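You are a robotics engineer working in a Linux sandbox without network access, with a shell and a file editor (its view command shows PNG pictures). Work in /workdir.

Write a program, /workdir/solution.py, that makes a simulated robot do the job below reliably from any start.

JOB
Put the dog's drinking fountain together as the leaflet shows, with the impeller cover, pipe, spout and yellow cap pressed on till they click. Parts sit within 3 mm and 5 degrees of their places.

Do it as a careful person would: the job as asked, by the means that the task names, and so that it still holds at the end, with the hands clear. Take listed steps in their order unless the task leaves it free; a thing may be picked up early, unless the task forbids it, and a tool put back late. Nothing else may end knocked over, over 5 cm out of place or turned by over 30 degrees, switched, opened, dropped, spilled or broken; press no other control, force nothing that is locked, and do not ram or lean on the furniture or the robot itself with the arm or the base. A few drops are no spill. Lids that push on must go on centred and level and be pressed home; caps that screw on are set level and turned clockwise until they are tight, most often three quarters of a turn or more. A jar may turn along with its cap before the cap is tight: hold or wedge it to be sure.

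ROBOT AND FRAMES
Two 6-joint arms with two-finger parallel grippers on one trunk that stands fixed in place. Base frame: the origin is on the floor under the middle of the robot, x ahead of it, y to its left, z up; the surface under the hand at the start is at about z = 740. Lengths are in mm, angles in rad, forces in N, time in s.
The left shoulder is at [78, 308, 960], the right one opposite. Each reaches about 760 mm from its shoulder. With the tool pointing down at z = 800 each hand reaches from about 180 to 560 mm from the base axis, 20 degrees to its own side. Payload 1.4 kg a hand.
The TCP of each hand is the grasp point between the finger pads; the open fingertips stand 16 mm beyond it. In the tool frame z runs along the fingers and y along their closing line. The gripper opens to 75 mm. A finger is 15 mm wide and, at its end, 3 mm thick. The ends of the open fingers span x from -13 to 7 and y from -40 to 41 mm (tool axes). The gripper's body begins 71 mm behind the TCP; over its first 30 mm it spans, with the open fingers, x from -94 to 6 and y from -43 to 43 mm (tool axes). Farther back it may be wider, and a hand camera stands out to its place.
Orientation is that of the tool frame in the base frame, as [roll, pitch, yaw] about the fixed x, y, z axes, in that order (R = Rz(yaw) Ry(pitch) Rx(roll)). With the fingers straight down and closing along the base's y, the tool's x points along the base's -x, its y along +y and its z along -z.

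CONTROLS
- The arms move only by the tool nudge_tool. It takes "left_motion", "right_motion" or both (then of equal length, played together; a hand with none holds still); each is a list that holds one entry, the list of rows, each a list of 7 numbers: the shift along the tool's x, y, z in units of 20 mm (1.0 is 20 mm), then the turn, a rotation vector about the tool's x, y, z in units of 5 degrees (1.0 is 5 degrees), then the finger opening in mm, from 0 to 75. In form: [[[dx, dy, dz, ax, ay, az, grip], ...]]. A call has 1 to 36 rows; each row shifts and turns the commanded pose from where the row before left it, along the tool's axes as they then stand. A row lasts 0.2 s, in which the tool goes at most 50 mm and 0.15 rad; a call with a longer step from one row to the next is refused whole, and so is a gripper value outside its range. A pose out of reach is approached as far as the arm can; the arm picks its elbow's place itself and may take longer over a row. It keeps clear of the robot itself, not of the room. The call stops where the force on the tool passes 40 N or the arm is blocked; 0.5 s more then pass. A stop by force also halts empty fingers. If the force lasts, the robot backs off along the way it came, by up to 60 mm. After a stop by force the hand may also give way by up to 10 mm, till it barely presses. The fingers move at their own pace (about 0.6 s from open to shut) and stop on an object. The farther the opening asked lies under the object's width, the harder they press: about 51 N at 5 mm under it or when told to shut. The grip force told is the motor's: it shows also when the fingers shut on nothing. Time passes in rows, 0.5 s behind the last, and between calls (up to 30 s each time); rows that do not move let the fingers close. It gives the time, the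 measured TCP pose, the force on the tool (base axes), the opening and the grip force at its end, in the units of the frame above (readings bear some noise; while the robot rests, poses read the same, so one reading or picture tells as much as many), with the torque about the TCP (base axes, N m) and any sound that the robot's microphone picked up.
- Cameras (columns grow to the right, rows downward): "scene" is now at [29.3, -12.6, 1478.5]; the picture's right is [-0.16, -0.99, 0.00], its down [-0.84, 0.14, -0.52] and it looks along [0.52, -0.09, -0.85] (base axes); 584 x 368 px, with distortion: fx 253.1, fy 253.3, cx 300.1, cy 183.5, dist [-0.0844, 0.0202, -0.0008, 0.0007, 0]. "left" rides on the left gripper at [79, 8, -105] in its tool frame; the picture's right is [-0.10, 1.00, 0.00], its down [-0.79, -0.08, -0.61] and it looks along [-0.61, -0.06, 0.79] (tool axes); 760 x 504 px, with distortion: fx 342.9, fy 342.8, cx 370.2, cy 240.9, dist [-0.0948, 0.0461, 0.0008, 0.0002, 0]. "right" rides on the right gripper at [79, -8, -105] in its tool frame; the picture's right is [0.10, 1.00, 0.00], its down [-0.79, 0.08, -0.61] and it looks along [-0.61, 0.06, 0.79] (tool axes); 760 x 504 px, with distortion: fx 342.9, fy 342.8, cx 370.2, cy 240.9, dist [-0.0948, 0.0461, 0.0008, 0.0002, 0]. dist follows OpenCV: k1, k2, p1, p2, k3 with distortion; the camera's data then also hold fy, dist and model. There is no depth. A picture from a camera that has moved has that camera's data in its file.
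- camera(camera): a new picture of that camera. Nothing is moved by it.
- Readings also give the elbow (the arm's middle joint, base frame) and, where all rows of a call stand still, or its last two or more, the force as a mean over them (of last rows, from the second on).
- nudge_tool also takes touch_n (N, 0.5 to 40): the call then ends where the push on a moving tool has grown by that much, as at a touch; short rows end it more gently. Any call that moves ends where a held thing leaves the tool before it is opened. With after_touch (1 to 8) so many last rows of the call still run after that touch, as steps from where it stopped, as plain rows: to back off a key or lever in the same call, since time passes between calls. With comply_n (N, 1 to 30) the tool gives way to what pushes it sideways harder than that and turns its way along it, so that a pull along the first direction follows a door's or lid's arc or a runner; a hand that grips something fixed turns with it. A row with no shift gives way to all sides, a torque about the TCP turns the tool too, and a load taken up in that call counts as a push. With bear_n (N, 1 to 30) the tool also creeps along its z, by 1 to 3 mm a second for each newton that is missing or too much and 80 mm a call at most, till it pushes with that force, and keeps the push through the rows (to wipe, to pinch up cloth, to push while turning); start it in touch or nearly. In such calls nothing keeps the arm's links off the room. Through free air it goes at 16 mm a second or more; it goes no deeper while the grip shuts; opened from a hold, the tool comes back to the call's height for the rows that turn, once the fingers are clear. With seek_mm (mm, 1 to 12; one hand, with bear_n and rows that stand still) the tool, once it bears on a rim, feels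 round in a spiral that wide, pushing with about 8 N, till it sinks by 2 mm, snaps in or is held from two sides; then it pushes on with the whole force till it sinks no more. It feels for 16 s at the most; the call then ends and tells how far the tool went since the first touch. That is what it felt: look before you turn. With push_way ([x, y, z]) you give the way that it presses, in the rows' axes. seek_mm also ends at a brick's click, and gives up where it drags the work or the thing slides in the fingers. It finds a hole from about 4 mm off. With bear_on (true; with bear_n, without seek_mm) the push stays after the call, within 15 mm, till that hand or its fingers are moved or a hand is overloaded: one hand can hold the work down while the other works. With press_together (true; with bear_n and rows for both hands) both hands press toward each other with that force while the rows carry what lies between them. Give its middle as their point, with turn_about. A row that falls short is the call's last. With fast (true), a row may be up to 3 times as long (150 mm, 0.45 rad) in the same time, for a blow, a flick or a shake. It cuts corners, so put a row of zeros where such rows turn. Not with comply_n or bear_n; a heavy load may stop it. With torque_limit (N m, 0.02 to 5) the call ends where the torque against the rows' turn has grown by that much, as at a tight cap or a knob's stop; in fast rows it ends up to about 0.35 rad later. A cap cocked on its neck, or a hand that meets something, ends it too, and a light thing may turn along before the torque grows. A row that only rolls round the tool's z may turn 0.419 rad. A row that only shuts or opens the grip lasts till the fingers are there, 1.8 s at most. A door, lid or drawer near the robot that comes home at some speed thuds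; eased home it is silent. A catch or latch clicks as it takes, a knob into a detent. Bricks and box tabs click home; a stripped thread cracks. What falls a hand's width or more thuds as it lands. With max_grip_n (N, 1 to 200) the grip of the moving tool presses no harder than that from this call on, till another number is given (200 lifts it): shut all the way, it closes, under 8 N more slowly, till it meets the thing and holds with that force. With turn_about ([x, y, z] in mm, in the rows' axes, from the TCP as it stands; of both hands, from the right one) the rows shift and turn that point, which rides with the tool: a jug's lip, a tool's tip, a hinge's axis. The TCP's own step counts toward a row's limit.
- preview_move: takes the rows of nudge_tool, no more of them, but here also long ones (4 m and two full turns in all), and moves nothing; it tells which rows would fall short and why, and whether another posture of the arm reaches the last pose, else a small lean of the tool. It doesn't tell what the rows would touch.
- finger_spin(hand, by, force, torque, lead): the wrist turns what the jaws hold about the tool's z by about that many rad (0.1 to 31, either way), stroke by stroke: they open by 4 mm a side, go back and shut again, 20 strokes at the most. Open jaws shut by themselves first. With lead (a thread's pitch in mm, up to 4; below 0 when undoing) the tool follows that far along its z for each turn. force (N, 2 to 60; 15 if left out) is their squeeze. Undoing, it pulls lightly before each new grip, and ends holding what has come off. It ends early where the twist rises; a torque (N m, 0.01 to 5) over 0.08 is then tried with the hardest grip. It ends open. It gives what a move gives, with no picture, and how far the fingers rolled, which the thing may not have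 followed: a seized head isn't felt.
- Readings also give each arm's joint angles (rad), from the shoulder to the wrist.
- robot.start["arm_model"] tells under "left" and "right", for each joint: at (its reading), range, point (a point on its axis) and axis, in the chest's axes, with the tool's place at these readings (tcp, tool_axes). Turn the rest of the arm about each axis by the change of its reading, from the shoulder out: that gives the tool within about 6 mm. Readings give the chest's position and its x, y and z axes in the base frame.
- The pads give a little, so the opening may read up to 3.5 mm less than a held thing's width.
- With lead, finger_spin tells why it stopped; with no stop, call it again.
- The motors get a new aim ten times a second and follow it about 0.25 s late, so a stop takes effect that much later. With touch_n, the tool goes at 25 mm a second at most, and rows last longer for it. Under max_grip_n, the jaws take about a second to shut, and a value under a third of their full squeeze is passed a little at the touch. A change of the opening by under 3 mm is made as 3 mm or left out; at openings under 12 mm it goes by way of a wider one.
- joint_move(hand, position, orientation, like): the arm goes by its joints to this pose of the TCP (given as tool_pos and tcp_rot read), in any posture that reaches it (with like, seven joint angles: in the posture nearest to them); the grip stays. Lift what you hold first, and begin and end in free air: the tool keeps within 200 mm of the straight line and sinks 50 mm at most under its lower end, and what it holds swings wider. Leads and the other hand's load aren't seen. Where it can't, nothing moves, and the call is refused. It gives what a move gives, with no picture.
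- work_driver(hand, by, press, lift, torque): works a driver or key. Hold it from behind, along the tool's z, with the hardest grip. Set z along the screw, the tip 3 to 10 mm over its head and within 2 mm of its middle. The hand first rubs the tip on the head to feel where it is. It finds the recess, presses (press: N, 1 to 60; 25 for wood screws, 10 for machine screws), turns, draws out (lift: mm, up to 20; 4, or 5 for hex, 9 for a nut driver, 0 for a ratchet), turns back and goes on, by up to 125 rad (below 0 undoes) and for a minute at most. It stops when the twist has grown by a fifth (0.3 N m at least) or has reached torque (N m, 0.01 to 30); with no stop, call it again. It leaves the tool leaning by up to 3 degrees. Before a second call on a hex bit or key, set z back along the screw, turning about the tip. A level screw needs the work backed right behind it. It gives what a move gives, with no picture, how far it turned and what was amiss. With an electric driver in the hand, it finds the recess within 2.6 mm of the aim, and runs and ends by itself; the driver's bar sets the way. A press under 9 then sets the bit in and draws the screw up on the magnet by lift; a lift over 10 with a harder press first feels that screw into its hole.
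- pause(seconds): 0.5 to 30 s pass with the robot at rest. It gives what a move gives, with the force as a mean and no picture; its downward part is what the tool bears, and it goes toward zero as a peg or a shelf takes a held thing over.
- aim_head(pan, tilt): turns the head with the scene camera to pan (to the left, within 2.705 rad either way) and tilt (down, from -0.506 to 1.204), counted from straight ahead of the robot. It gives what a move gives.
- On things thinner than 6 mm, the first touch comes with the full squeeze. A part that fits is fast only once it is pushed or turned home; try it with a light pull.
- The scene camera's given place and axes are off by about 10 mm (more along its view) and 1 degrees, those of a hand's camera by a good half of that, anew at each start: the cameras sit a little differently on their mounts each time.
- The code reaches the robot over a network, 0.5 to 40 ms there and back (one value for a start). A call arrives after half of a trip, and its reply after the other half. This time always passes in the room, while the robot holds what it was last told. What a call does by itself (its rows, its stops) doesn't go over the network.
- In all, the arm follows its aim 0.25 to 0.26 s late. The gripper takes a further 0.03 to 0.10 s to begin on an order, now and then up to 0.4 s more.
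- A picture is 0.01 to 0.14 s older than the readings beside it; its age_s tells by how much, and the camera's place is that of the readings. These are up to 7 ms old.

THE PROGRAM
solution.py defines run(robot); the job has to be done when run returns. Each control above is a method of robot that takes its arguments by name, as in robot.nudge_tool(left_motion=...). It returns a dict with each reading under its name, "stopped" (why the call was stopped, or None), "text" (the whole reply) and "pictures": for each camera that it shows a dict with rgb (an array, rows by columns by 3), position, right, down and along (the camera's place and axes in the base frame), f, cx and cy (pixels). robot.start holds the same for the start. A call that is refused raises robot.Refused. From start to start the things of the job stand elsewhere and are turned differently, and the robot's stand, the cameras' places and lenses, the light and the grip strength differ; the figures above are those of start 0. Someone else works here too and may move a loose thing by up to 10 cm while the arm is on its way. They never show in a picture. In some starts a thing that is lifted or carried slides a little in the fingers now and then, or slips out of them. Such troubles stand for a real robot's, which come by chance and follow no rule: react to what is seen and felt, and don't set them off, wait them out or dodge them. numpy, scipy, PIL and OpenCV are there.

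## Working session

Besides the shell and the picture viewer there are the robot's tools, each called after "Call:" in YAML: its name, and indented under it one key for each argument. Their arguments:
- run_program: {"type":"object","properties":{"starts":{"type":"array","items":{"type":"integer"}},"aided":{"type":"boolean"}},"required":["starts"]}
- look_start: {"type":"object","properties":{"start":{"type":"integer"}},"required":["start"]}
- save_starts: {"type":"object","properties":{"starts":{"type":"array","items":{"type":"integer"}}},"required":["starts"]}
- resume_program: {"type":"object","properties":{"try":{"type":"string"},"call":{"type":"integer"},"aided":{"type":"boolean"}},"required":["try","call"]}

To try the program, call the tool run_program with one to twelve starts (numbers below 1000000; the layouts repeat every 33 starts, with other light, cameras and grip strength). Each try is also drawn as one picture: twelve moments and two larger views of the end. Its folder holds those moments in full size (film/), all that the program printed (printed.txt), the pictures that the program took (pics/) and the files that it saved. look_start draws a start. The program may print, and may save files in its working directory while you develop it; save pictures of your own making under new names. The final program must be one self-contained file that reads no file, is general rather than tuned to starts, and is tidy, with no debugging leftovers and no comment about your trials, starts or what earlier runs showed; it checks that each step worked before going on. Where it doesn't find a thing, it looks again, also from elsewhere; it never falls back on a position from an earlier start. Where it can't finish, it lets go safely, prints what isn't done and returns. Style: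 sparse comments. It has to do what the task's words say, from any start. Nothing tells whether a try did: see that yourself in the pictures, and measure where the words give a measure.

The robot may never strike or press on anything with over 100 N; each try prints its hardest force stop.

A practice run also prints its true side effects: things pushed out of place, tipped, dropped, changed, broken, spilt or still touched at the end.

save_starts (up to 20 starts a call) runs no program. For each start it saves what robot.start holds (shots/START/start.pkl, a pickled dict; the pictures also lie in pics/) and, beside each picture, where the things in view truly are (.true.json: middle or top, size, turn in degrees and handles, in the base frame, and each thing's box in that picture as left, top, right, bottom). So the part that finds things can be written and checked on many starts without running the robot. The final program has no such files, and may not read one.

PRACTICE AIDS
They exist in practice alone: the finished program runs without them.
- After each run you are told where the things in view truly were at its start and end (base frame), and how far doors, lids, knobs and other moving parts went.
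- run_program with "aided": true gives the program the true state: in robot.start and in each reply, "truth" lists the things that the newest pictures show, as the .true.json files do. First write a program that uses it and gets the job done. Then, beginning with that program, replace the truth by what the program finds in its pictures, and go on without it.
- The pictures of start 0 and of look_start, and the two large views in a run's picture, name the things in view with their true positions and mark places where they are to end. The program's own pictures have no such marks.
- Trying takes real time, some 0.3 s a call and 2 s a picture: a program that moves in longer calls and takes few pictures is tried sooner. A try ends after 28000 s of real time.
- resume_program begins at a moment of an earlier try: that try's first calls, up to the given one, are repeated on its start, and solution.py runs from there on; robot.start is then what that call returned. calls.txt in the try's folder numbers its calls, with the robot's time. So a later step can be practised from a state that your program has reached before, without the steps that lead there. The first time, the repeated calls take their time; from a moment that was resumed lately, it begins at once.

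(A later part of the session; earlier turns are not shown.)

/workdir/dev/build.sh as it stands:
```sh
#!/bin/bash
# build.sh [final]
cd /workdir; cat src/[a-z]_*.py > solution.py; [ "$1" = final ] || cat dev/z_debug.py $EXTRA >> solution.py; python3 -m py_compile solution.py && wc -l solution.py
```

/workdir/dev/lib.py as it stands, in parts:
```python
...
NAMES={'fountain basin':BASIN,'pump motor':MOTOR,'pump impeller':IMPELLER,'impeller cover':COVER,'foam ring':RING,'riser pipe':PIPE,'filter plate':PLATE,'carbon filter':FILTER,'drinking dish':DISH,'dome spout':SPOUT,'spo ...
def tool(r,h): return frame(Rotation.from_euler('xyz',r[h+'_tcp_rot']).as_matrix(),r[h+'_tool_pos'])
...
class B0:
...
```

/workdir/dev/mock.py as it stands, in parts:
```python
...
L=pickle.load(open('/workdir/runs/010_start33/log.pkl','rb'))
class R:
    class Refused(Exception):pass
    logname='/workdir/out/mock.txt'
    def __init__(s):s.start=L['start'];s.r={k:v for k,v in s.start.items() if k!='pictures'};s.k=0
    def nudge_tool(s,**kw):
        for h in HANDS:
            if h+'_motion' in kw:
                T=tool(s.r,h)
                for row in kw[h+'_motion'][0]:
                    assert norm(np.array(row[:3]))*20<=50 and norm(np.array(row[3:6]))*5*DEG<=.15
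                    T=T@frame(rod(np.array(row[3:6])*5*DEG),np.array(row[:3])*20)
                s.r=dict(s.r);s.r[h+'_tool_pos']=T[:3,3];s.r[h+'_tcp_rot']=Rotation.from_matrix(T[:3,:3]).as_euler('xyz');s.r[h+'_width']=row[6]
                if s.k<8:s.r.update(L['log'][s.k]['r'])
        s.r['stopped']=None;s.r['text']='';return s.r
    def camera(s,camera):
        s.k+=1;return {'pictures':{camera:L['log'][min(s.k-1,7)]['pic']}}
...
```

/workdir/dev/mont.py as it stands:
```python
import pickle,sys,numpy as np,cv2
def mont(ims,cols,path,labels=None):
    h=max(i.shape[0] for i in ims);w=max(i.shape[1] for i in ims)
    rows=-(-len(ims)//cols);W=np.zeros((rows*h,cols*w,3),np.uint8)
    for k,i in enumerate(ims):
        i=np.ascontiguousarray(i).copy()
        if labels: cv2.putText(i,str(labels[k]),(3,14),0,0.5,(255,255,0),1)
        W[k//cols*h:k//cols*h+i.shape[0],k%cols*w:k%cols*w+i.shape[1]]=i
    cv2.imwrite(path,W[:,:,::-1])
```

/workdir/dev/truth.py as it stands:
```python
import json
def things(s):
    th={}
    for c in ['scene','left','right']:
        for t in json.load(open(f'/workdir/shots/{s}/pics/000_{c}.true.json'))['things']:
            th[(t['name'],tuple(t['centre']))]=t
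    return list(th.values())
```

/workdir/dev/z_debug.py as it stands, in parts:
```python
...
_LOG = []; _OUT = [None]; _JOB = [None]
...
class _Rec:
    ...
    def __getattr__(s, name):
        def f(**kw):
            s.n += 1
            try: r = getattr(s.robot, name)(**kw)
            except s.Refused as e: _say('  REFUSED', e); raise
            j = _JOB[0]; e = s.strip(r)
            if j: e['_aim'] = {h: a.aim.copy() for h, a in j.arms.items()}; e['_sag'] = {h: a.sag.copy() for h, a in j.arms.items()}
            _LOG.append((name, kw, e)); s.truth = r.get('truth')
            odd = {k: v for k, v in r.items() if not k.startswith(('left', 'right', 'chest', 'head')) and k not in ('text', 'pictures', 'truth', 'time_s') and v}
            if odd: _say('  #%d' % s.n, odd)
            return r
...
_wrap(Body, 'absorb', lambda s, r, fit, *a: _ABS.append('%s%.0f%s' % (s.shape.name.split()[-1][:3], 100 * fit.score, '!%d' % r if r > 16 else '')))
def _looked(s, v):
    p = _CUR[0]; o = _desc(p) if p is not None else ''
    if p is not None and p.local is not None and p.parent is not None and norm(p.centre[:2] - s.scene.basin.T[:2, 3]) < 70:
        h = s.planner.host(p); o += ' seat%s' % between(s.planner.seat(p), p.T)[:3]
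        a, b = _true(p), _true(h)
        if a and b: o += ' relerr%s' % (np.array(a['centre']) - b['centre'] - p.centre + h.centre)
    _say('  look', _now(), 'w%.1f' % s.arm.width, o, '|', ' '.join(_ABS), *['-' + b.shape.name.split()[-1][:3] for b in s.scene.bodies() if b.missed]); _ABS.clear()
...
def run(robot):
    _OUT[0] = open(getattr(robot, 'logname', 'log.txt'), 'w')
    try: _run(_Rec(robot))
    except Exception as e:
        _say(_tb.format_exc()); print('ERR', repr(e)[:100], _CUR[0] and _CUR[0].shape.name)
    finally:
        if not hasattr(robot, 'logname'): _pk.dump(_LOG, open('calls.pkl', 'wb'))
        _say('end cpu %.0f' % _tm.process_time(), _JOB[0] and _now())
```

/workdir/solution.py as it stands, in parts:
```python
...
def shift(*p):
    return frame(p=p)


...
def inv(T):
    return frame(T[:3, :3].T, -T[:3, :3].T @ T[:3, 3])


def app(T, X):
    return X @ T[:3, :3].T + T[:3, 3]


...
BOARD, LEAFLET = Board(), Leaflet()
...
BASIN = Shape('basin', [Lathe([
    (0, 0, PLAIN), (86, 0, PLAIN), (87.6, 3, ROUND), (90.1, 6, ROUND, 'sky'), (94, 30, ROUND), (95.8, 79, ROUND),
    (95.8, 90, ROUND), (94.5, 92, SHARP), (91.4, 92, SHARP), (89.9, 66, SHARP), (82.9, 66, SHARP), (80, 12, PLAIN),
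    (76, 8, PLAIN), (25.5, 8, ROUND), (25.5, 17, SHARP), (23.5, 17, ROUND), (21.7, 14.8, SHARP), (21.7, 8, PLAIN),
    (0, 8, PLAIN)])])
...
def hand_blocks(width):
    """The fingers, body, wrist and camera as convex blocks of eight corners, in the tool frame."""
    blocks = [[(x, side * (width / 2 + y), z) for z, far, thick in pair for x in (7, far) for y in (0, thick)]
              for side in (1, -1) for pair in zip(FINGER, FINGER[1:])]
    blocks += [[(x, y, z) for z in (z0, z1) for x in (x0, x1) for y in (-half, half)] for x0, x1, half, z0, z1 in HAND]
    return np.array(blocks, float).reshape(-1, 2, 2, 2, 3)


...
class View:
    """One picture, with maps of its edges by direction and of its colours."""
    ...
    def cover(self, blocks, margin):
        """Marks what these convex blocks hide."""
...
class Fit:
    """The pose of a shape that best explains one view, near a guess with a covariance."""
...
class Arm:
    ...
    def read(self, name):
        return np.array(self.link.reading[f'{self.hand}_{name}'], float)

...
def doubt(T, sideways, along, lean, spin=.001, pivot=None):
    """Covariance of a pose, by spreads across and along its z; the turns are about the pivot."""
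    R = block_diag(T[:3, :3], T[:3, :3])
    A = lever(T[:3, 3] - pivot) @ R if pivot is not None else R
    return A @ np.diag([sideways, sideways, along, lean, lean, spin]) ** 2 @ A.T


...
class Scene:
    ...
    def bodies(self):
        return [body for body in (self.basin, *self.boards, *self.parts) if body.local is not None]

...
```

Call:
run_program:
  starts: [17,22]
  aided: true

```text
start 17: the program crashed; ended at 0 s after 0 calls; force stops 0; side effects: none; picture: runs/012_start17/film.png
truly, at the start (base frame, mm): fountain basin middle [383.0, -41.0, 786.0], turned 176.0 degrees; pump motor middle [271.0, 144.0, 763.0], turned 146.0 degrees; pump impeller middle [351.0, 246.0, 763.0], turned -65.0 degrees; foam ring middle [339.0, -207.0, 761.0], turned 153.0 degrees; filter plate middle [426.0, 381.0, 761.0], turned -81.0 degrees; carbon filter middle [273.0, 347.0, 758.0], turned 15.0 degrees; carbon filter middle [351.0, 142.0, 758.0], turned -125.0 degrees; drinking dish middle [322.0, -402.0, 762.0], turned -31.0 degrees; impeller cover middle [434.0, 237.0, 764.0], turned 44.0 degrees; riser pipe middle [495.0, 146.0, 788.0], turned -82.0 degrees; dome spout middle [481.0, -205.0, 763.0], turned -165.0 degrees; spout cap middle [491.0, -280.0, 757.0], turned -124.0 degrees; drying board middle [380.0, 240.0, 744.0], turned -82.0 degrees; drying board middle [376.0, -321.0, 744.0], turned -87.0 degrees; leaflet middle [671.0, 24.0, 873.0], turned -90.0 degrees
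truly, at the end (base frame, mm): fountain basin middle [383.0, -41.0, 786.0], turned 176.0 degrees; pump motor middle [271.0, 144.0, 763.0], turned 146.0 degrees; pump impeller middle [351.0, 246.0, 763.0], turned -65.0 degrees; foam ring middle [339.0, -207.0, 761.0], turned 153.0 degrees; filter plate middle [426.0, 381.0, 761.0], turned -81.0 degrees; carbon filter middle [273.0, 347.0, 758.0], turned 15.0 degrees; carbon filter middle [351.0, 142.0, 758.0], turned -125.0 degrees; drinking dish middle [322.0, -402.0, 762.0], turned -31.0 degrees; impeller cover middle [434.0, 237.0, 764.0], turned 44.0 degrees; riser pipe middle [495.0, 146.0, 788.0], turned -82.0 degrees; dome spout middle [481.0, -205.0, 763.0], turned -165.0 degrees; spout cap middle [491.0, -280.0, 757.0], turned -124.0 degrees; drying board middle [380.0, 240.0, 744.0], turned -82.0 degrees; drying board middle [376.0, -321.0, 744.0], turned -87.0 degrees; leaflet middle [671.0, 24.0, 873.0], turned -90.0 degrees
Traceback (most recent call last):
  File "solution.py", line 1626, in run
    _OUT[0] = open(getattr(robot, 'logname', 'log.txt'), 'w')
              ~~~~^^^^^^^^^^^^^^^^^^^^^^^^^^^^^^^^^^^^^^^^^^^
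TypeError: expected str, bytes or os.PathLike object, not function

start 22: the program crashed; ended at 0 s after 0 calls; force stops 0; side effects: none; picture: runs/012_start22/film.png
truly, at the start (base frame, mm): fountain basin middle [382.0, -36.0, 786.0], turned 54.0 degrees; pump motor middle [294.0, 145.0, 763.0], turned -90.0 degrees; pump impeller middle [299.0, 192.0, 763.0], turned 98.0 degrees; foam ring middle [297.0, -229.0, 761.0], turned -89.0 degrees; filter plate middle [467.0, 324.0, 761.0], turned -57.0 degrees; carbon filter middle [267.0, 378.0, 758.0], turned -66.0 degrees; carbon filter middle [299.0, 304.0, 758.0], turned 24.0 degrees; drinking dish middle [465.0, -439.0, 760.0], turned 85.0 degrees; impeller cover middle [446.0, 150.0, 764.0], turned 74.0 degrees; riser pipe middle [489.0, 140.0, 788.0], turned -90.0 degrees; dome spout middle [482.0, -222.0, 763.0], turned -89.0 degrees; spout cap middle [269.0, -330.0, 757.0], turned 23.0 degrees; drying board middle [389.0, 250.0, 744.0], turned -90.0 degrees; drying board middle [388.0, -328.0, 744.0], turned -89.0 degrees; leaflet middle [684.0, -52.0, 873.0], turned -93.0 degrees
truly, at the end (base frame, mm): fountain basin middle [382.0, -36.0, 786.0], turned 54.0 degrees; pump motor middle [294.0, 145.0, 763.0], turned -90.0 degrees; pump impeller middle [299.0, 192.0, 763.0], turned 98.0 degrees; foam ring middle [297.0, -229.0, 761.0], turned -89.0 degrees; filter plate middle [467.0, 324.0, 761.0], turned -57.0 degrees; carbon filter middle [267.0, 378.0, 758.0], turned -66.0 degrees; carbon filter middle [299.0, 304.0, 758.0], turned 24.0 degrees; drinking dish middle [465.0, -439.0, 760.0], turned 85.0 degrees; impeller cover middle [446.0, 150.0, 764.0], turned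 74.0 degrees; riser pipe middle [489.0, 140.0, 788.0], turned -90.0 degrees; dome spout middle [482.0, -222.0, 763.0], turned -89.0 degrees; spout cap middle [269.0, -330.0, 757.0], turned 23.0 degrees; drying board middle [389.0, 250.0, 744.0], turned -90.0 degrees; drying board middle [388.0, -328.0, 744.0], turned -89.0 degrees; leaflet middle [684.0, -52.0, 873.0], turned -93.0 degrees
Traceback (most recent call last):
  File "solution.py", line 1626, in run
    _OUT[0] = open(getattr(robot, 'logname', 'log.txt'), 'w')
              ~~~~^^^^^^^^^^^^^^^^^^^^^^^^^^^^^^^^^^^^^^^^^^^
TypeError: expected str, bytes or os.PathLike object, not function
```

```bash
cd /workdir; sed -i "s/getattr(robot, 'logname', 'log.txt')/_os.environ.get('DEVLOG', 'log.txt')/; s/if not hasattr(robot, 'logname'):/if 'DEVLOG' not in _os.environ:/; s/'truth', 'time_s') and v/'truth', 'time_s', 'arm_model') and v/" dev/z_debug.py; sed -i "s/^class R:/os.environ['DEVLOG']='\/workdir\/out\/mock.txt'\nclass R:/" dev/mock.py; dev/build.sh; python3 dev/mock.py | head -3 | cut -c1-100
```

```text
1632 solution.py
ERR Trouble('it is gone') motor
survey #16 t14 cpu 45 basin [ 506.5 -131.7  786. ] t0.0 s0.52; motor [378.   74.7 762.2] t0.8 s0.54;
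== motor #16 t14
```

Call:
run_program:
  starts: [17,22]
  aided: true

```text
start 17: the program ran to its end; ended at 139 s after 114 calls; force stops 0; side effects: fountain foam is still touched; picture: runs/013_start17/film.png
truly, at the start (base frame, mm): fountain basin middle [383.0, -41.0, 786.0], turned 176.0 degrees; pump motor middle [271.0, 144.0, 763.0], turned 146.0 degrees; pump impeller middle [351.0, 246.0, 763.0], turned -65.0 degrees; foam ring middle [339.0, -207.0, 761.0], turned 153.0 degrees; filter plate middle [426.0, 381.0, 761.0], turned -81.0 degrees; carbon filter middle [273.0, 347.0, 758.0], turned 15.0 degrees; carbon filter middle [351.0, 142.0, 758.0], turned -125.0 degrees; drinking dish middle [322.0, -402.0, 762.0], turned -31.0 degrees; impeller cover middle [434.0, 237.0, 764.0], turned 44.0 degrees; riser pipe middle [495.0, 146.0, 788.0], turned -82.0 degrees; dome spout middle [481.0, -205.0, 763.0], turned -165.0 degrees; spout cap middle [491.0, -280.0, 757.0], turned -124.0 degrees; drying board middle [380.0, 240.0, 744.0], turned -82.0 degrees; drying board middle [376.0, -321.0, 744.0], turned -87.0 degrees; leaflet middle [671.0, 24.0, 873.0], turned -90.0 degrees
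truly, at the end (base frame, mm): fountain basin middle [383.0, -41.0, 786.0], turned 176.0 degrees; pump motor middle [382.0, -40.0, 762.0], turned 114.0 degrees; foam ring middle [342.0, -206.0, 776.0], turned 153.0 degrees; filter plate middle [426.0, 381.0, 761.0], turned -81.0 degrees; carbon filter middle [273.0, 347.0, 758.0], turned 15.0 degrees; carbon filter middle [351.0, 142.0, 758.0], turned -125.0 degrees; drinking dish middle [322.0, -402.0, 762.0], turned -31.0 degrees; impeller cover middle [382.0, -40.0, 788.0], turned 58.0 degrees; riser pipe middle [495.0, 146.0, 788.0], turned -82.0 degrees; dome spout middle [481.0, -205.0, 763.0], turned -165.0 degrees; spout cap middle [491.0, -280.0, 757.0], turned -124.0 degrees; drying board middle [376.0, -321.0, 744.0], turned -87.0 degrees; drying board middle [380.0, 240.0, 744.0], turned -82.0 degrees; leaflet middle [671.0, 24.0, 873.0], turned -90.0 degrees
ERR Trouble('it slipped from the fingers') foam ring

start 22: the program ran to its end; ended at 61 s after 33 calls; force stops 0; side effects: fountain pump is still touched; picture: runs/013_start22/film.png
truly, at the start (base frame, mm): fountain basin middle [382.0, -36.0, 786.0], turned 54.0 degrees; pump motor middle [294.0, 145.0, 763.0], turned -90.0 degrees; pump impeller middle [299.0, 192.0, 763.0], turned 98.0 degrees; foam ring middle [297.0, -229.0, 761.0], turned -89.0 degrees; filter plate middle [467.0, 324.0, 761.0], turned -57.0 degrees; carbon filter middle [267.0, 378.0, 758.0], turned -66.0 degrees; carbon filter middle [299.0, 304.0, 758.0], turned 24.0 degrees; drinking dish middle [465.0, -439.0, 760.0], turned 85.0 degrees; impeller cover middle [446.0, 150.0, 764.0], turned 74.0 degrees; riser pipe middle [489.0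, 140.0, 788.0], turned -90.0 degrees; dome spout middle [482.0, -222.0, 763.0], turned -89.0 degrees; spout cap middle [269.0, -330.0, 757.0], turned 23.0 degrees; drying board middle [389.0, 250.0, 744.0], turned -90.0 degrees; drying board middle [388.0, -328.0, 744.0], turned -89.0 degrees; leaflet middle [684.0, -52.0, 873.0], turned -93.0 degrees
truly, at the end (base frame, mm): fountain basin middle [382.0, -36.0, 786.0], turned 54.0 degrees; pump motor middle [381.0, -39.0, 774.0], turned -107.0 degrees; pump impeller middle [299.0, 192.0, 763.0], turned 98.0 degrees; foam ring middle [297.0, -229.0, 761.0], turned -89.0 degrees; filter plate middle [467.0, 324.0, 761.0], turned -57.0 degrees; carbon filter middle [267.0, 378.0, 758.0], turned -66.0 degrees; carbon filter middle [299.0, 304.0, 758.0], turned 24.0 degrees; impeller cover middle [446.0, 150.0, 764.0], turned 74.0 degrees; riser pipe middle [489.0, 140.0, 788.0], turned -90.0 degrees; dome spout middle [482.0, -222.0, 763.0], turned -89.0 degrees; spout cap middle [269.0, -330.0, 757.0], turned 23.0 degrees; drying board middle [388.0, -328.0, 744.0], turned -89.0 degrees; drying board middle [389.0, 250.0, 744.0], turned -90.0 degrees; leaflet middle [684.0, -52.0, 873.0], turned -93.0 degrees
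ERR Trouble('it slipped from the fingers') motor
```

```bash
cd /workdir; grep -v '^  File\|^    ' runs/013_start17/log.txt | cut -c1-230; echo; grep -v '^  File\|^    ' runs/013_start22/log.txt | cut -c1-230
```

```text
survey #16 t13 cpu 32 basin [382.9 -41.1 786. ] t0.1 s0.59 true[ 0.1  0.1 -0. ] t0; motor [270.7 144.  762.9] t0.8 s0.50 true[0.3 0.  0.1] t0; impeller [350.7 246.5 763.8] t0.1 s0.61 true[ 0.3 -0.5 -0.8] t0; cover [434.  237.7 763
== motor #16 t13
 plan left cost 0.4 lean 14 seat
  look #18 t45 w53.6 motor [270.6 144.  763. ] t0.4 s0.55 true[ 0.4 -0.   0. ] t0 | bas67 boa81 boa67 mot55 imp57 cov68 rin81 pla76 fil73 dis66
 settle motor [270.6 144.  763. ] t0.4 s0.55 true[ 0.4 -0.   0. ] t0
 plan right cost 0.4 lean 14 seat
 plan right cost 0.4 lean 14 seat
  look #21 t52 w53.6 motor [270.7 144.  763.1] t0.6 s0.58 true[ 0.3 -0.  -0.1] t0 | boa70 mot58 imp59 cov67 pip67 pla66 fil71 fil69
 settle motor [270.7 144.  763.1] t0.6 s0.58 true[ 0.3 -0.  -0.1] t0
 plan right cost 0.4 lean 14 seat
  look #23 t54 w53.6 motor [270.6 144.  763.4] t0.7 s0.57 true[ 0.4  0.  -0.4] t0 | boa63 mot57 imp52 pip86 pla77 fil71 fil68
  slid #24 t56 F[ 0.2 -0.1  0.2] miss [ 0.1 -1.  -0. ]
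  look #25 t56 w53.6 motor [270.6 144.  763.5] t0.7 s0.52 true[ 0.4  0.  -0.5] t0 | boa64 mot52 imp49 pip71 fil72 fil66
  slid #26 t56 F[-0.7 -1.4  0. ] miss [-0.6 -0.7 -0.7]
  look #27 t56 w53.6 motor [270.6 144.  763.6] t0.8 s0.53 true[ 0.4  0.  -0.6] t0 | boa62 mot53 imp54 pip74 fil69 fil64
  slid #28 t57 F[ 0.7 -0.6 -0.3] miss [ 0.4 -1.3 -1.2]
  look #31 t60 w40.0 motor [269.7 141.3 783.9] t1.5 s0.57 true[ 0.3 -0.3 -0.9] t1 | boa67 mot57 cov76 pip82 fil70
  look #33 t62 w40.0 motor [382.6 -42.4 873.9] t1.0 s0.47 true[-0.6  0.4  0.1] t2 seat[ -0.1  -1.2 111.9] relerr[-0.7  0.4  0.1] | bas71 boa61 mot47!16 imp61 cov71 pla70 fil74 fil59 spo68
  look #35 t64 w40.0 motor [383.1 -41.9 775. ] t0.1 s0.35 true[-0.1 -0.1 -0. ] t1 seat[ 0.3 -0.9 13. ] relerr[-0.2 -0.1 -0. ] | bas56 mot35 pla64 fil54
  look #37 t65 w40.0 motor [383.  -41.5 775.2] t0.2 s0.39 true[-0.   0.5 -0.2] t1 seat[ 0.3 -0.5 13.2] relerr[-0.2  0.5 -0.2] | bas61 mot39 pla59 fil54
  look #39 t66 w40.0 motor [382.8 -40.4 774.5] t0.3 s0.37 true[ 0.2 -0.6  0.5] t1 seat[-0.   0.5 12.5] relerr[ 0.  -0.5  0.5] | bas60 mot37 pla66 fil54
  slid #40 t67 F[0.1 0.2 6. ] w40.0 off[ 0.8 -0.2  4.4] tilt0.2 miss [ 0.9 -0.1  6.9]
  relax #41 t68 F[ 2.4  1.6 -2.7] w40.0 off[0.7 0.5 5.3] tilt0.2
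  look #43 t69 w49.9 motor [381.9 -42.  768.3] t0.1 s0.33 true[ 1.1  2.  -1.3] t1 seat[-0.8 -1.   6.3] relerr[ 0.9  2.  -1.3] | bas57 mot33 pla65 fil51
  look #45 t70 w49.9 motor [381.8 -41.9 768.5] t0.8 s0.37 true[ 1.2  1.9 -1.5] t1 seat[-1.1 -1.1  6.5] relerr[ 1.   1.9 -1.5] | bas61 mot37 imp56 pla71 fil56
== impeller #45 t70
 plan left cost 0.3 lean 7 seat
  look #48 t76 w33.5 impeller [350.7 246.2 764. ] t0.9 s0.69 true[ 0.3 -0.2 -1. ] t0 | bas64 boa86 imp69 cov61 pla75 fil82
 settle impeller [350.7 246.2 764. ] t0.9 s0.69 true[ 0.3 -0.2 -1. ] t0
 plan left cost 0.3 lean 7 seat
  look #50 t78 w33.5 impeller [350.6 246.1 764.1] t0.7 s0.64 true[ 0.4 -0.1 -1.1] t0 | bas68 boa80 imp64 cov63 pla77 fil74
  slid #51 t79 F[ 0.3 -1.4  1.8] miss [-1.4 -0.3  0.1]
  look #52 t79 w33.5 impeller [350.5 246.1 764.1] t0.6 s0.58 true[ 0.5 -0.1 -1.1] t0 | bas73 boa87 imp58 cov62 pla77 fil72
  look #55 t82 w20.8 impeller [352.  247.9 786.7] t0.4 s0.62 true[-0.   0.1  0.3] t0 | bas70 boa83 imp62 cov63 pla77 fil77
  look #57 t86 w20.8 impeller [381.5 -39.2 873.2] t0.4 s0.63 true[-0.5  0.2 -0.2] t1 seat[-0.9  2.  95.2] relerr[-1.1 -0.9  0.3] | bas61 boa76 mot49 imp63 dis72 spo81 cap86
  look #59 t88 w20.8 impeller [382.3 -42.4 798.5] t0.3 s0.35 true[-0.3  0.4  0.5] t0 seat[-0.2 -1.3 20.6] relerr[-0.8 -0.8  0.9] | bas51 boa80 imp35 spo74 cap83 -mot
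  look #61 t89 w20.8 impeller [383.6 -43.  802.9] t0.3 s0.42 true[0.4 0.  0.1] t0 seat[ 1.  -2.1 25.3] relerr[ 0.1 -0.9  0.2] | bas53 boa82 mot33 imp42 spo72 cap84
  look #63 t90 w20.8 impeller [383.1 -42.  800.4] t0.3 s0.43 true[-0.1 -0.  -0.4] t0 seat[ 0.5 -1.1 22.9] relerr[-0.4 -0.9 -0.4] | bas52 boa80 imp43 spo75 cap83 -mot
  look #65 t91 w20.8 impeller [381.8 -40.7 797.5] t0.2 s0.36 true[ 0.2  0.7 -0.5] t1 seat[-1.   0.1 20.2] relerr[-0.   0.  -0.7] | bas51 boa81 mot30 imp36 spo76 cap84
  slid #66 t92 F[-2.8  2.2  2.6] w20.8 off[0.2 0.7 1.9] tilt0.0 miss [0.2 0.6 4.4]
  relax #67 t93 F[-1.9  1.1  0.9] w20.8 off[-0.9  0.1  2.4] tilt0.1
  look #69 t94 w29.8 impeller [381.3 -40.  779.8] t3.4 s0.36 MISS1 true[ 1.7  0.  -1.8] t0 seat[-1.6  1.1  1.7] relerr[ 2.1 -0.6 -1.2] | bas52 boa79 mot33!16 cap80 -imp
  look #71 t96 w29.8 impeller [383.1 -39.5 779.5] t2.9 s0.40 true[-0.1 -0.5 -1.5] t0 seat[-0.   1.2  1.2] relerr[ 0.4 -0.8 -0.6] | bas54 boa81 mot42 imp40 spo79 cap82
== impeller cover #71 t96
 plan left cost 0.2 lean 0 seat
  look #73 t100 w45.6 cover [433.6 237.4 764.4] t0.5 s0.62 true[ 0.4 -0.4 -0.4] t0 | bas78 boa81 cov62 pip75 pla81 fil80
 settle cover [433.6 237.4 764.4] t0.5 s0.62 true[ 0.4 -0.4 -0.4] t0
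 plan left cost 0.2 lean 0 seat
  look #75 t102 w45.6 cover [433.6 237.4 764.3] t0.6 s0.67 true[ 0.4 -0.4 -0.3] t0 | boa87 cov67 pla82 fil84
  slid #76 t104 F[-0.5  0.1  0.3] miss [0.1 0.6 0.9]
  look #77 t104 w45.6 cover [433.6 237.4 764.3] t0.7 s0.65 true[ 0.4 -0.4 -0.3] t0 | boa90 cov65 pla81 fil83
  slid #78 t104 F[ 4.7 -0.2 -0.8] miss [0.7 0.6 0.6]
  look #79 t104 w45.6 cover [433.6 237.4 764.3] t0.8 s0.64 true[ 0.4 -0.4 -0.3] t0 | boa88 cov64 pla81 fil80
  look #82 t107 w33.5 cover [437.  236.9 787.1] t1.0 s0.62 true[ 1.  -0.9 -0.1] t1 | boa88 cov62 pla83 fil81
  look #84 t110 w32.5 cover [382.9 -39.8 876.2] t0.7 s0.57 true[ 0.1 -0.2 -1.2] t2 seat[-0.1  0.8 83.4] relerr[ 0.6 -0.4 -0.6] | bas39 boa81!37 mot53 imp75 cov57 rin83 pip59 fil67 spo81 cap82
  look #86 t112 w32.5 cover [383.7 -39.9 815.7] t0.8 s0.52 true[ 0.3  0.9 -0.7] t2 seat[ 0.7  0.8 23.1] relerr[ 0.8  0.5 -0.3] | bas57 mot43 cov52 rin87 pip59 fil63 spo79 cap85
  look #88 t113 w32.5 cover [382.3 -39.3 812.6] t0.4 s0.50 true[-0.3  0.3 -0.6] t2 seat[-0.1  1.1 18.9] relerr[-1.4  0.7  1. ] | bas57!17 mot45!36 cov50 rin85 pip58 fil63 spo78 cap85
  look #90 t114 w32.5 cover [382.2 -39.5 811.9] t0.2 s0.51 true[-0.2  0.5  0.1] t1 seat[ 0.   1.1 17.9] relerr[-1.7  0.8  1.9] | bas58 mot45 cov51 rin88 pip56 fil65 spo81 cap84
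  look #92 t115 w32.5 cover [383.2 -40.6 813.3] t0.4 s0.51 true[ 0.8  0.6 -0.3] t1 seat[ 1.1  0.  19.3] relerr[-0.8  0.8  1.5] | bas58 mot47 cov51 rin87 pip58 fil62 spo79 cap82
  slid #93 t116 F[-5.5  3.9  2.2] w32.5 off[ 0.2  0.4 -0.6] tilt0.2 miss [0.3 0.4 1.9]
  push [-0. -0. -8.] #94 t118 F[-0.2  1.3  7.7] w32.5 off[-1.1 -0.3 -1.5] tilt0.8
  #95 {'heard': 'snap'}
  push [ -0.  -0. -13.] #95 t119 F[-3.3  2.3  9.9] w32.5 off[-2.4  0.1 -7.5] tilt1.1
  push [ -0.  -0. -18.] #96 t120 F[ 4.6 -3.7 14.9] w32.5 off[-1.8  0.4 -7.5] tilt1.0
  push [ -0.  -0. -23.] #97 t121 F[-1.   2.  18.8] w32.2 off[-3.3  0.2 -9. ] tilt1.5
  push [ -0.  -0. -28.] #98 t122 F[ 0.8 -1.  23.4] w32.2 off[ -4.    1.2 -10.2] tilt2.1
  push [ -0.  -0. -33.] #99 t122 F[ 2.9 -0.4 28. ] w32.2 off[ -5.3   1.7 -11.3] tilt2.4
  relax #100 t124 F[ 4.4 -4.3  1.6] w32.2 off[-3.5 -0.6 -5.5] tilt2.7
  look #102 t125 w42.2 cover [379.2 -41.1 788.3] t1.4 s0.48 true[ 2.8  1.1 -0.3] t0 seat[-1.5  0.6 -5.3] relerr[0.3 0.3 6.2] | bas59!17 mot30 cov48!19 pip63
  look #104 t126 w42.2 cover [381.  -40.2 788.1] t1.0 s0.57 true[ 1.   0.2 -0.1] t0 seat[-1.1  0.6 -5.5] relerr[-0.   0.3  6.4] | bas56 mot37 cov57 rin87 pip61 fil66 spo77 cap78
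== foam ring #104 t126
 plan right cost 0.2 lean 7 seat
  look #107 t133 w67.9 ring [ 338.8 -207.1  761.1] t0.1 s0.91 true[ 0.2  0.1 -0.1] t0 | bas74 boa74 cov48 rin91 dis74 spo81 cap75
 settle ring [ 338.8 -207.1  761.1] t0.1 s0.91 true[ 0.2  0.1 -0.1] t0
 plan right cost 0.2 lean 7 seat
  look #109 t135 w67.9 ring [ 338.8 -207.2  761. ] t0.1 s0.88 true[ 0.2  0.2 -0. ] t0 | bas75 boa74 cov51 rin88 dis84 spo82
  slid #110 t136 F[-2.   0.   1.5] miss [-0.1 -0.5  0.6]
  look #111 t136 w67.9 ring [ 338.8 -207.2  761.1] t0.1 s0.85 true[ 0.2  0.2 -0.1] t0 | boa77 rin85 dis85 spo84
  look #114 t139 w45.0 ring [ 341.6 -206.8  784. ] t0.4 s0.85 MISS1 true[ 0.4  0.8 -8. ] t1 | bas73 boa79 cov49 dis86 spo82 -rin
Traceback (most recent call last):
<run_path>.Trouble: it slipped from the fingers

end cpu 42 #114 t139

survey #16 t13 cpu 32 basin [381.3 -36.4 786. ] t0.1 s0.62 true[0.7 0.4 0. ] t0; motor [293.3 145.1 763. ] t0.5 s0.57 true[ 0.7 -0.1  0. ] t0; impeller [298.4 192.4 763.8] t1.0 s0.68 true[ 0.6 -0.4 -0.8] t0; cover [445.6 149.9 764
== motor #16 t13
 plan right cost 0.4 lean 14 seat
  look #19 t49 w53.8 motor [293.4 145.  762.9] t0.8 s0.50 true[ 0.6 -0.   0.1] t0 | boa56 mot50 imp47 cov58 pip61 pla61 fil68 fil67
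 settle motor [293.4 145.  762.9] t0.8 s0.50 true[ 0.6 -0.   0.1] t0
 plan right cost 0.4 lean 14 seat
  look #21 t51 w53.8 motor [293.4 145.  762.8] t1.0 s0.52 true[0.6 0.  0.2] t0 | boa78 mot52 imp39 cov59 pip71 pla55
  slid #22 t52 F[ 0.8 -0.4  0.5] miss [-1.4 -1.1 -1.8]
  look #23 t52 w53.8 motor [293.7 144.3 762.9] t1.0 s0.49 true[0.3 0.7 0.1] t0 | boa73 mot49!19 imp36 cov61 pip71
  slid #24 t53 F[ 0.7  1.2 -0.2] miss [-2.5 -1.6 -2. ]
  look #25 t53 w53.8 motor [293.7 144.3 763. ] t1.0 s0.49 true[ 0.3  0.7 -0. ] t0 | boa72 mot49 imp40 cov65 pip73
  slid #26 t54 F[0.7 1.1 0.5] miss [-1.9 -2.1 -3.4]
  look #29 t56 w41.0 motor [290.6 139.2 778.7] t1.9 s0.49 true[ 1.4 -0.2 -0.7] t1 | boa63!28 mot49 cov59 pip76
  look #31 t59 w41.0 motor [383.1 -37.5 873.5] t0.3 s0.43 true[-0.1  0.5  0.5] t1 seat[  1.9  -1.  111.5] relerr[-0.9  0.   0.5] | bas65 boa50 mot43 imp55 cov48 pla59 fil45 fil38 spo75
  look #33 t61 w41.0 motor [380.2 -39.2 773.2] t0.1 s0.43 MISS1 true[0.8 0.2 0.8] t1 seat[-0.9 -2.8 11.2] relerr[-0.  -0.2  0.8] | bas48 fil59 -mot
Traceback (most recent call last):
<run_path>.Trouble: it slipped from the fingers

end cpu 34 #33 t61
```

```bash
cd /workdir; ls runs/013_start17/pics | head -8; python3 - <<'E'
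import sys;sys.path.insert(0,'dev')
from lib import *
ims=[]
L=[('013_start17',37),('013_start17',45),('013_start17',65),('013_start17',92),('013_start17',114),('013_start22',33)]
for d,n in L:
    f=glob.glob(f'runs/{d}/pics/{n:03d}_*.png')[0];im=cv2.imread(f)[::-1,::-1,::-1];ims.append(im[100:470,130:630])
mont(ims,3,'out/a.png',[str(l) for l in L])
E
```

```text
000_left.json
000_left.png
000_right.json
000_right.png
000_scene.json
000_scene.png
002_right.json
002_right.pngTraceback (most recent call last):
  File "<stdin>", line 6, in <module>
IndexError: list index out of range
```

View /workdir/out/a.png

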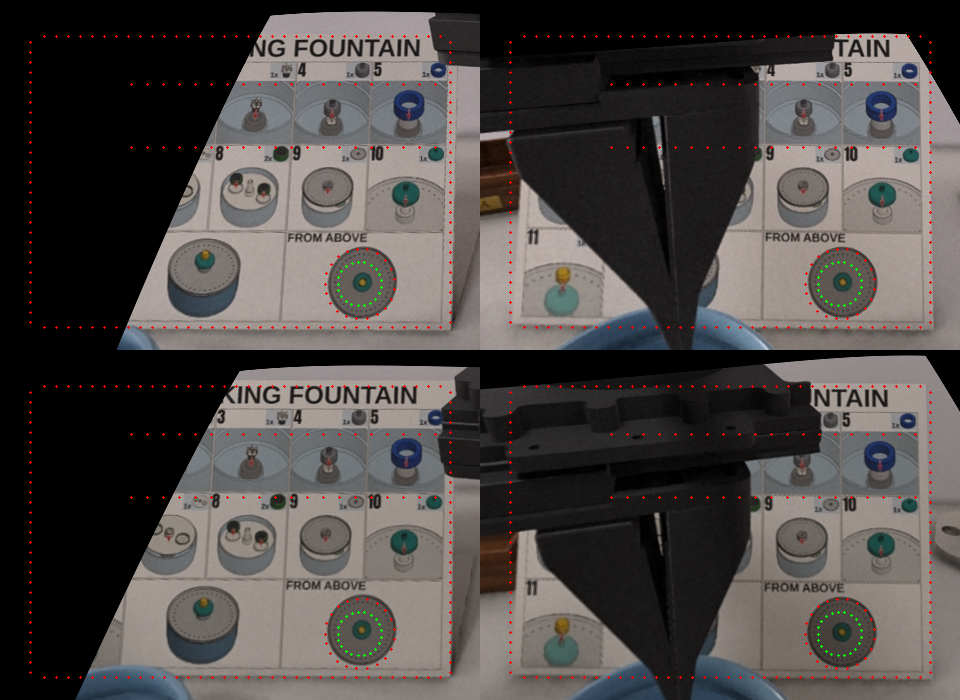

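```bash
cd /workdir; cat >> dev/lib.py <<'E'
def calls(d):
    """calls.pkl with a 'file' for each camera call"""
    d=d if d.startswith('/') or d.startswith('runs') else 'runs/'+d
    L=pickle.load(open(d+'/calls.pkl','rb'));fs=sorted((f for f in glob.glob(d+'/pics/*.png') if '/000_' not in f),key=lambda f:int(os.path.basename(f).split('_')[0]));k=0
    for h,p in L[0][2]['pictures'].items():p['file']=f'{d}/pics/000_{h}.png'
    for name,kw,r in L[1:]:
        if name=='camera':
            r['pictures'][kw['camera']]['file']=fs[k];k+=1
    return L
def rgb_of(L,n):
    return cv2.imread(list(L[n][2]['pictures'].values())[0]['file'])[:,:,::-1].copy()
E
cat > dev/pics.py <<'E'
# pics.py run:n,n,n run:n ... [-f full]
from lib import *
ims=[];lab=[];full='-f' in sys.argv;big='-z' in sys.argv
for a in sys.argv[1:]:
    if a[0]=='-':continue
    d,ns=a.split(':');L=calls(d)
    for n in map(int,ns.split(',')):
        while L[n][0]!='camera':n+=1
        im=rgb_of(L,n)[::-1,::-1];lab.append(f'{d[-3:]}:{n}')
        ims.append(im if full else cv2.resize(im[170:420,250:550],None,fx=1.6,fy=1.6,interpolation=cv2.INTER_CUBIC) if big else im[110:470,170:610])
mont(ims,2 if full else 3,'out/a.png',lab)
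E
python3 dev/pics.py 013_start17:37,45,65,92,114 013_start22:33
```

```text
(no output)
```

View /workdir/out/a.png

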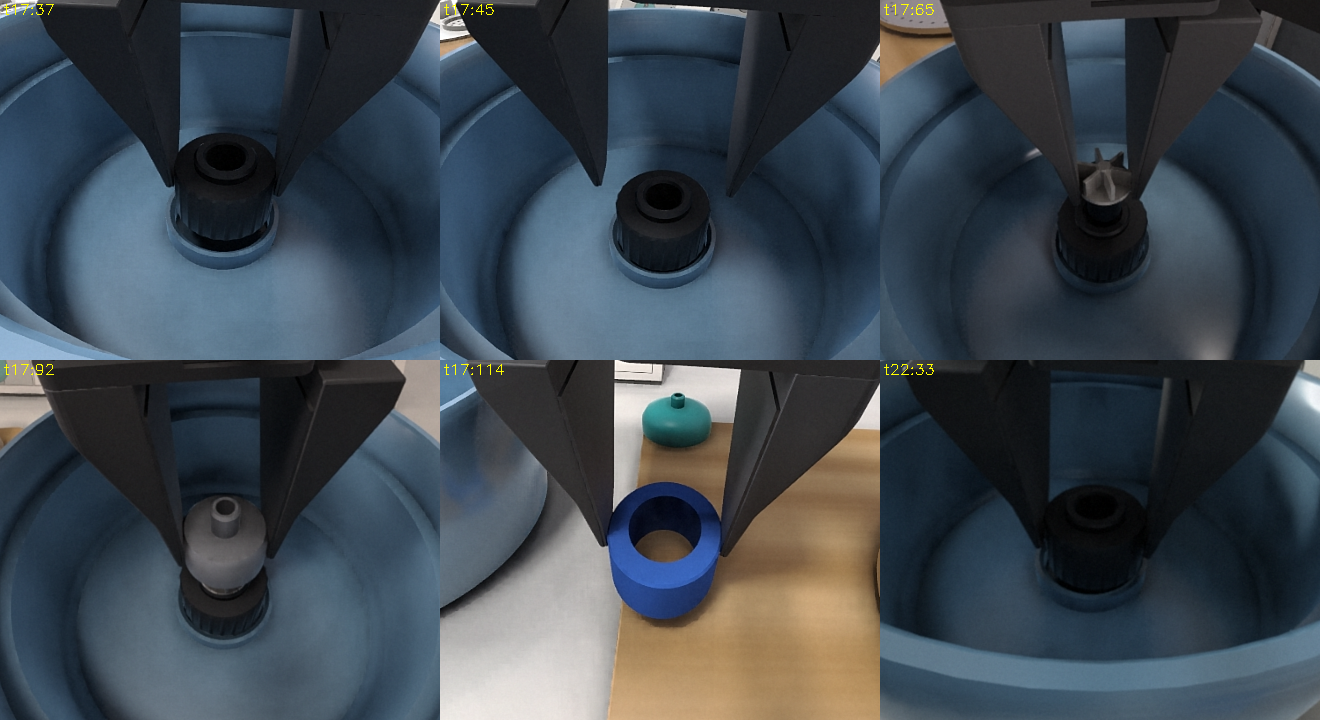

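```bash
cd /workdir; python3 - <<'E'
p='dev/z_debug.py';s=open(p).read()
s=s.replace("def _looked(s, v):\n","def _looked(s, v):\n    _LOG[-1][2]['_state'] = dict(hand=s.hand, cam=v.T, tool=s.tool.T, width=v.width, white=s.scene.white[s.hand], bodies=[(b.shape.name, b.T, b.size, 'held' if b is s.load else 'seated' if b.parent else 'loose', b.missed) for b in s.scene.bodies()])\n")
open(p,'w').write(s)
E
cat > dev/replay.py <<'E'
# replay.py run [src]: runs the run's own solution.py (or the current one) on the logged replies
import sys,os;sys.path.insert(0,'/workdir/dev')
import lib;from lib import *
d='runs/'+sys.argv[1];L=calls(d);os.environ['DEVLOG']='/workdir/out/replay.txt'
ns={};exec(compile(open('/workdir/solution.py' if 'src' in sys.argv else d+'/solution.py').read(),'solution.py','exec'),ns)
def load(r):
    r=dict(r);r['pictures']={k:dict(p,rgb=cv2.imread(p['file'])[:,:,::-1].copy()) for k,p in r['pictures'].items()};return r
class R:
    class Refused(Exception):pass
    def __init__(s):s.start=load(L[0][2]);s.k=0
    def __getattr__(s,name):
        def f(**kw):
            s.k+=1
            if s.k>=len(L) or L[s.k][0]!=name: raise SystemExit('diverged at %d'%s.k)
            return load(L[s.k][2])
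        return f
try: ns['run'](R())
except SystemExit as e: print(e)
if 'save' in sys.argv:
    for a,b in zip(L,ns['_LOG']):
        if '_state' in b[2]:a[2]['_state']=b[2]['_state']
    pickle.dump(L,open(d+'/calls.pkl','wb'))
E
dev/build.sh; export OMP_NUM_THREADS=1 OPENBLAS_NUM_THREADS=1; (python3 dev/replay.py 013_start17 src save & python3 dev/replay.py 013_start22 src save; wait)
cat >> dev/lib.py <<'E'
SH={s.name:s for s in list(NAMES.values())+[BOARD]}
def looked(L,n):
    """view, bodies and in_front at a logged look"""
    r=L[n][2];st=r['_state'];p=dict(r['pictures'][st['hand']],rgb=rgb_of(L,n));v=View(p,st['white']);v.T=st['cam'];v.cover(app(st['tool'],hand_blocks(st['width'])[:-2]),3)
    bs=[]
    for name,T,size,how,missed in st['bodies']:
        b=B0(SH[name],T);b.how=how;b.missed=missed;b.size=size;b.A=shift(*size*(app(T,b.shape.middle)-v.T[:3,3]))@T;bs.append(b)
    back=inv(st['tool'])
    def front(X):
        X=app(back,X);return (X[:,0]>7)|(abs(X[:,1])<st['width']/2-1.5)
    return v,bs,front
def refit(v,bs,front,b,sd=1):
    return Fit(v,b.shape,b.A,doubt(b.T,sd,sd,.015),[o for o in bs if o is not b and o.shape is not BOARD],front if b.how=='held' else None)
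E
cat > dev/t30.py <<'E'
from lib import *
for d,ns in (('013_start17',(31,37,45,55,65,71,92)),('013_start22',(29,33))):
    L=calls(d)
    for n in ns:
        v,bs,fr=looked(L,n);o=[]
        for b in bs:
            if b.how!='loose' or b.shape is BASIN:
                f=refit(v,bs,fr,b)
                if f.score:o.append('%s n%d sup%.2f col%.2f'%(b.shape.name[:8],f.count,f.support,f.colour))
        g=v.rgb.astype(np.float32).mean(2);hp=abs(cv2.filter2D(g,-1,np.array([[1,-2,1],[-2,4,-2],[1,-2,1]])/6.));m=cv2.blur(g,(7,7))
        print(n,'faint %.1f'%v.faint,o,'noise',[round(float(np.median(hp[(m>a)&(m<b)])/.67),1) for a,b in((0,25),(25,60),(60,120),(120,250))])
E
python3 dev/t30.py
```

```text
1633 solution.py
ERR Trouble('it slipped from the fingers') motor
ERR Trouble('it slipped from the fingers') foam ring
31 faint 3.2 ['basin n12 sup0.97 col0.70', 'motor n182 sup0.61 col0.89'] noise [0.7, 0.6, 0.7, 0.7]
37 faint 3.3 ['basin n427 sup0.70 col0.79', 'motor n182 sup0.53 col0.55'] noise [0.7, 0.7, 0.7, 0.7]
45 faint 3.3 ['basin n426 sup0.70 col0.78', 'motor n205 sup0.49 col0.57'] noise [0.7, 0.7, 0.7, 0.7]
55 faint 3.1 ['basin n136 sup0.71 col0.96', 'impeller n31 sup0.90 col0.46'] noise [0.5, 0.6, 0.6, 0.6]
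65 faint 3.1 ['basin n400 sup0.58 col0.80', 'motor n136 sup0.38 col0.57', 'impeller n31 sup0.65 col0.25'] noise [0.5, 0.5, 0.6, 0.5]
71 faint 3.1 ['basin n379 sup0.61 col0.80', 'motor n128 sup0.57 col0.56', 'impeller n28 sup0.75 col0.24'] noise [0.5, 0.5, 0.6, 0.5]
92 faint 3.3 ['basin n353 sup0.64 col0.87', 'motor n101 sup0.58 col0.65', 'impeller n12 sup0.93 col0.18', 'impeller n143 sup0.63 col0.67'] noise [0.5, 0.6, 0.6, 0.6]
29 faint 3.2 ['basin n44 sup0.87 col0.76', 'motor n175 sup0.53 col0.90'] noise [0.6, 0.6, 0.6, 0.6]
33 faint 3.1 ['basin n446 sup0.58 col0.71', 'motor n175 sup0.42 col0.45'] noise [0.6, 0.6, 0.6, 0.6]
```

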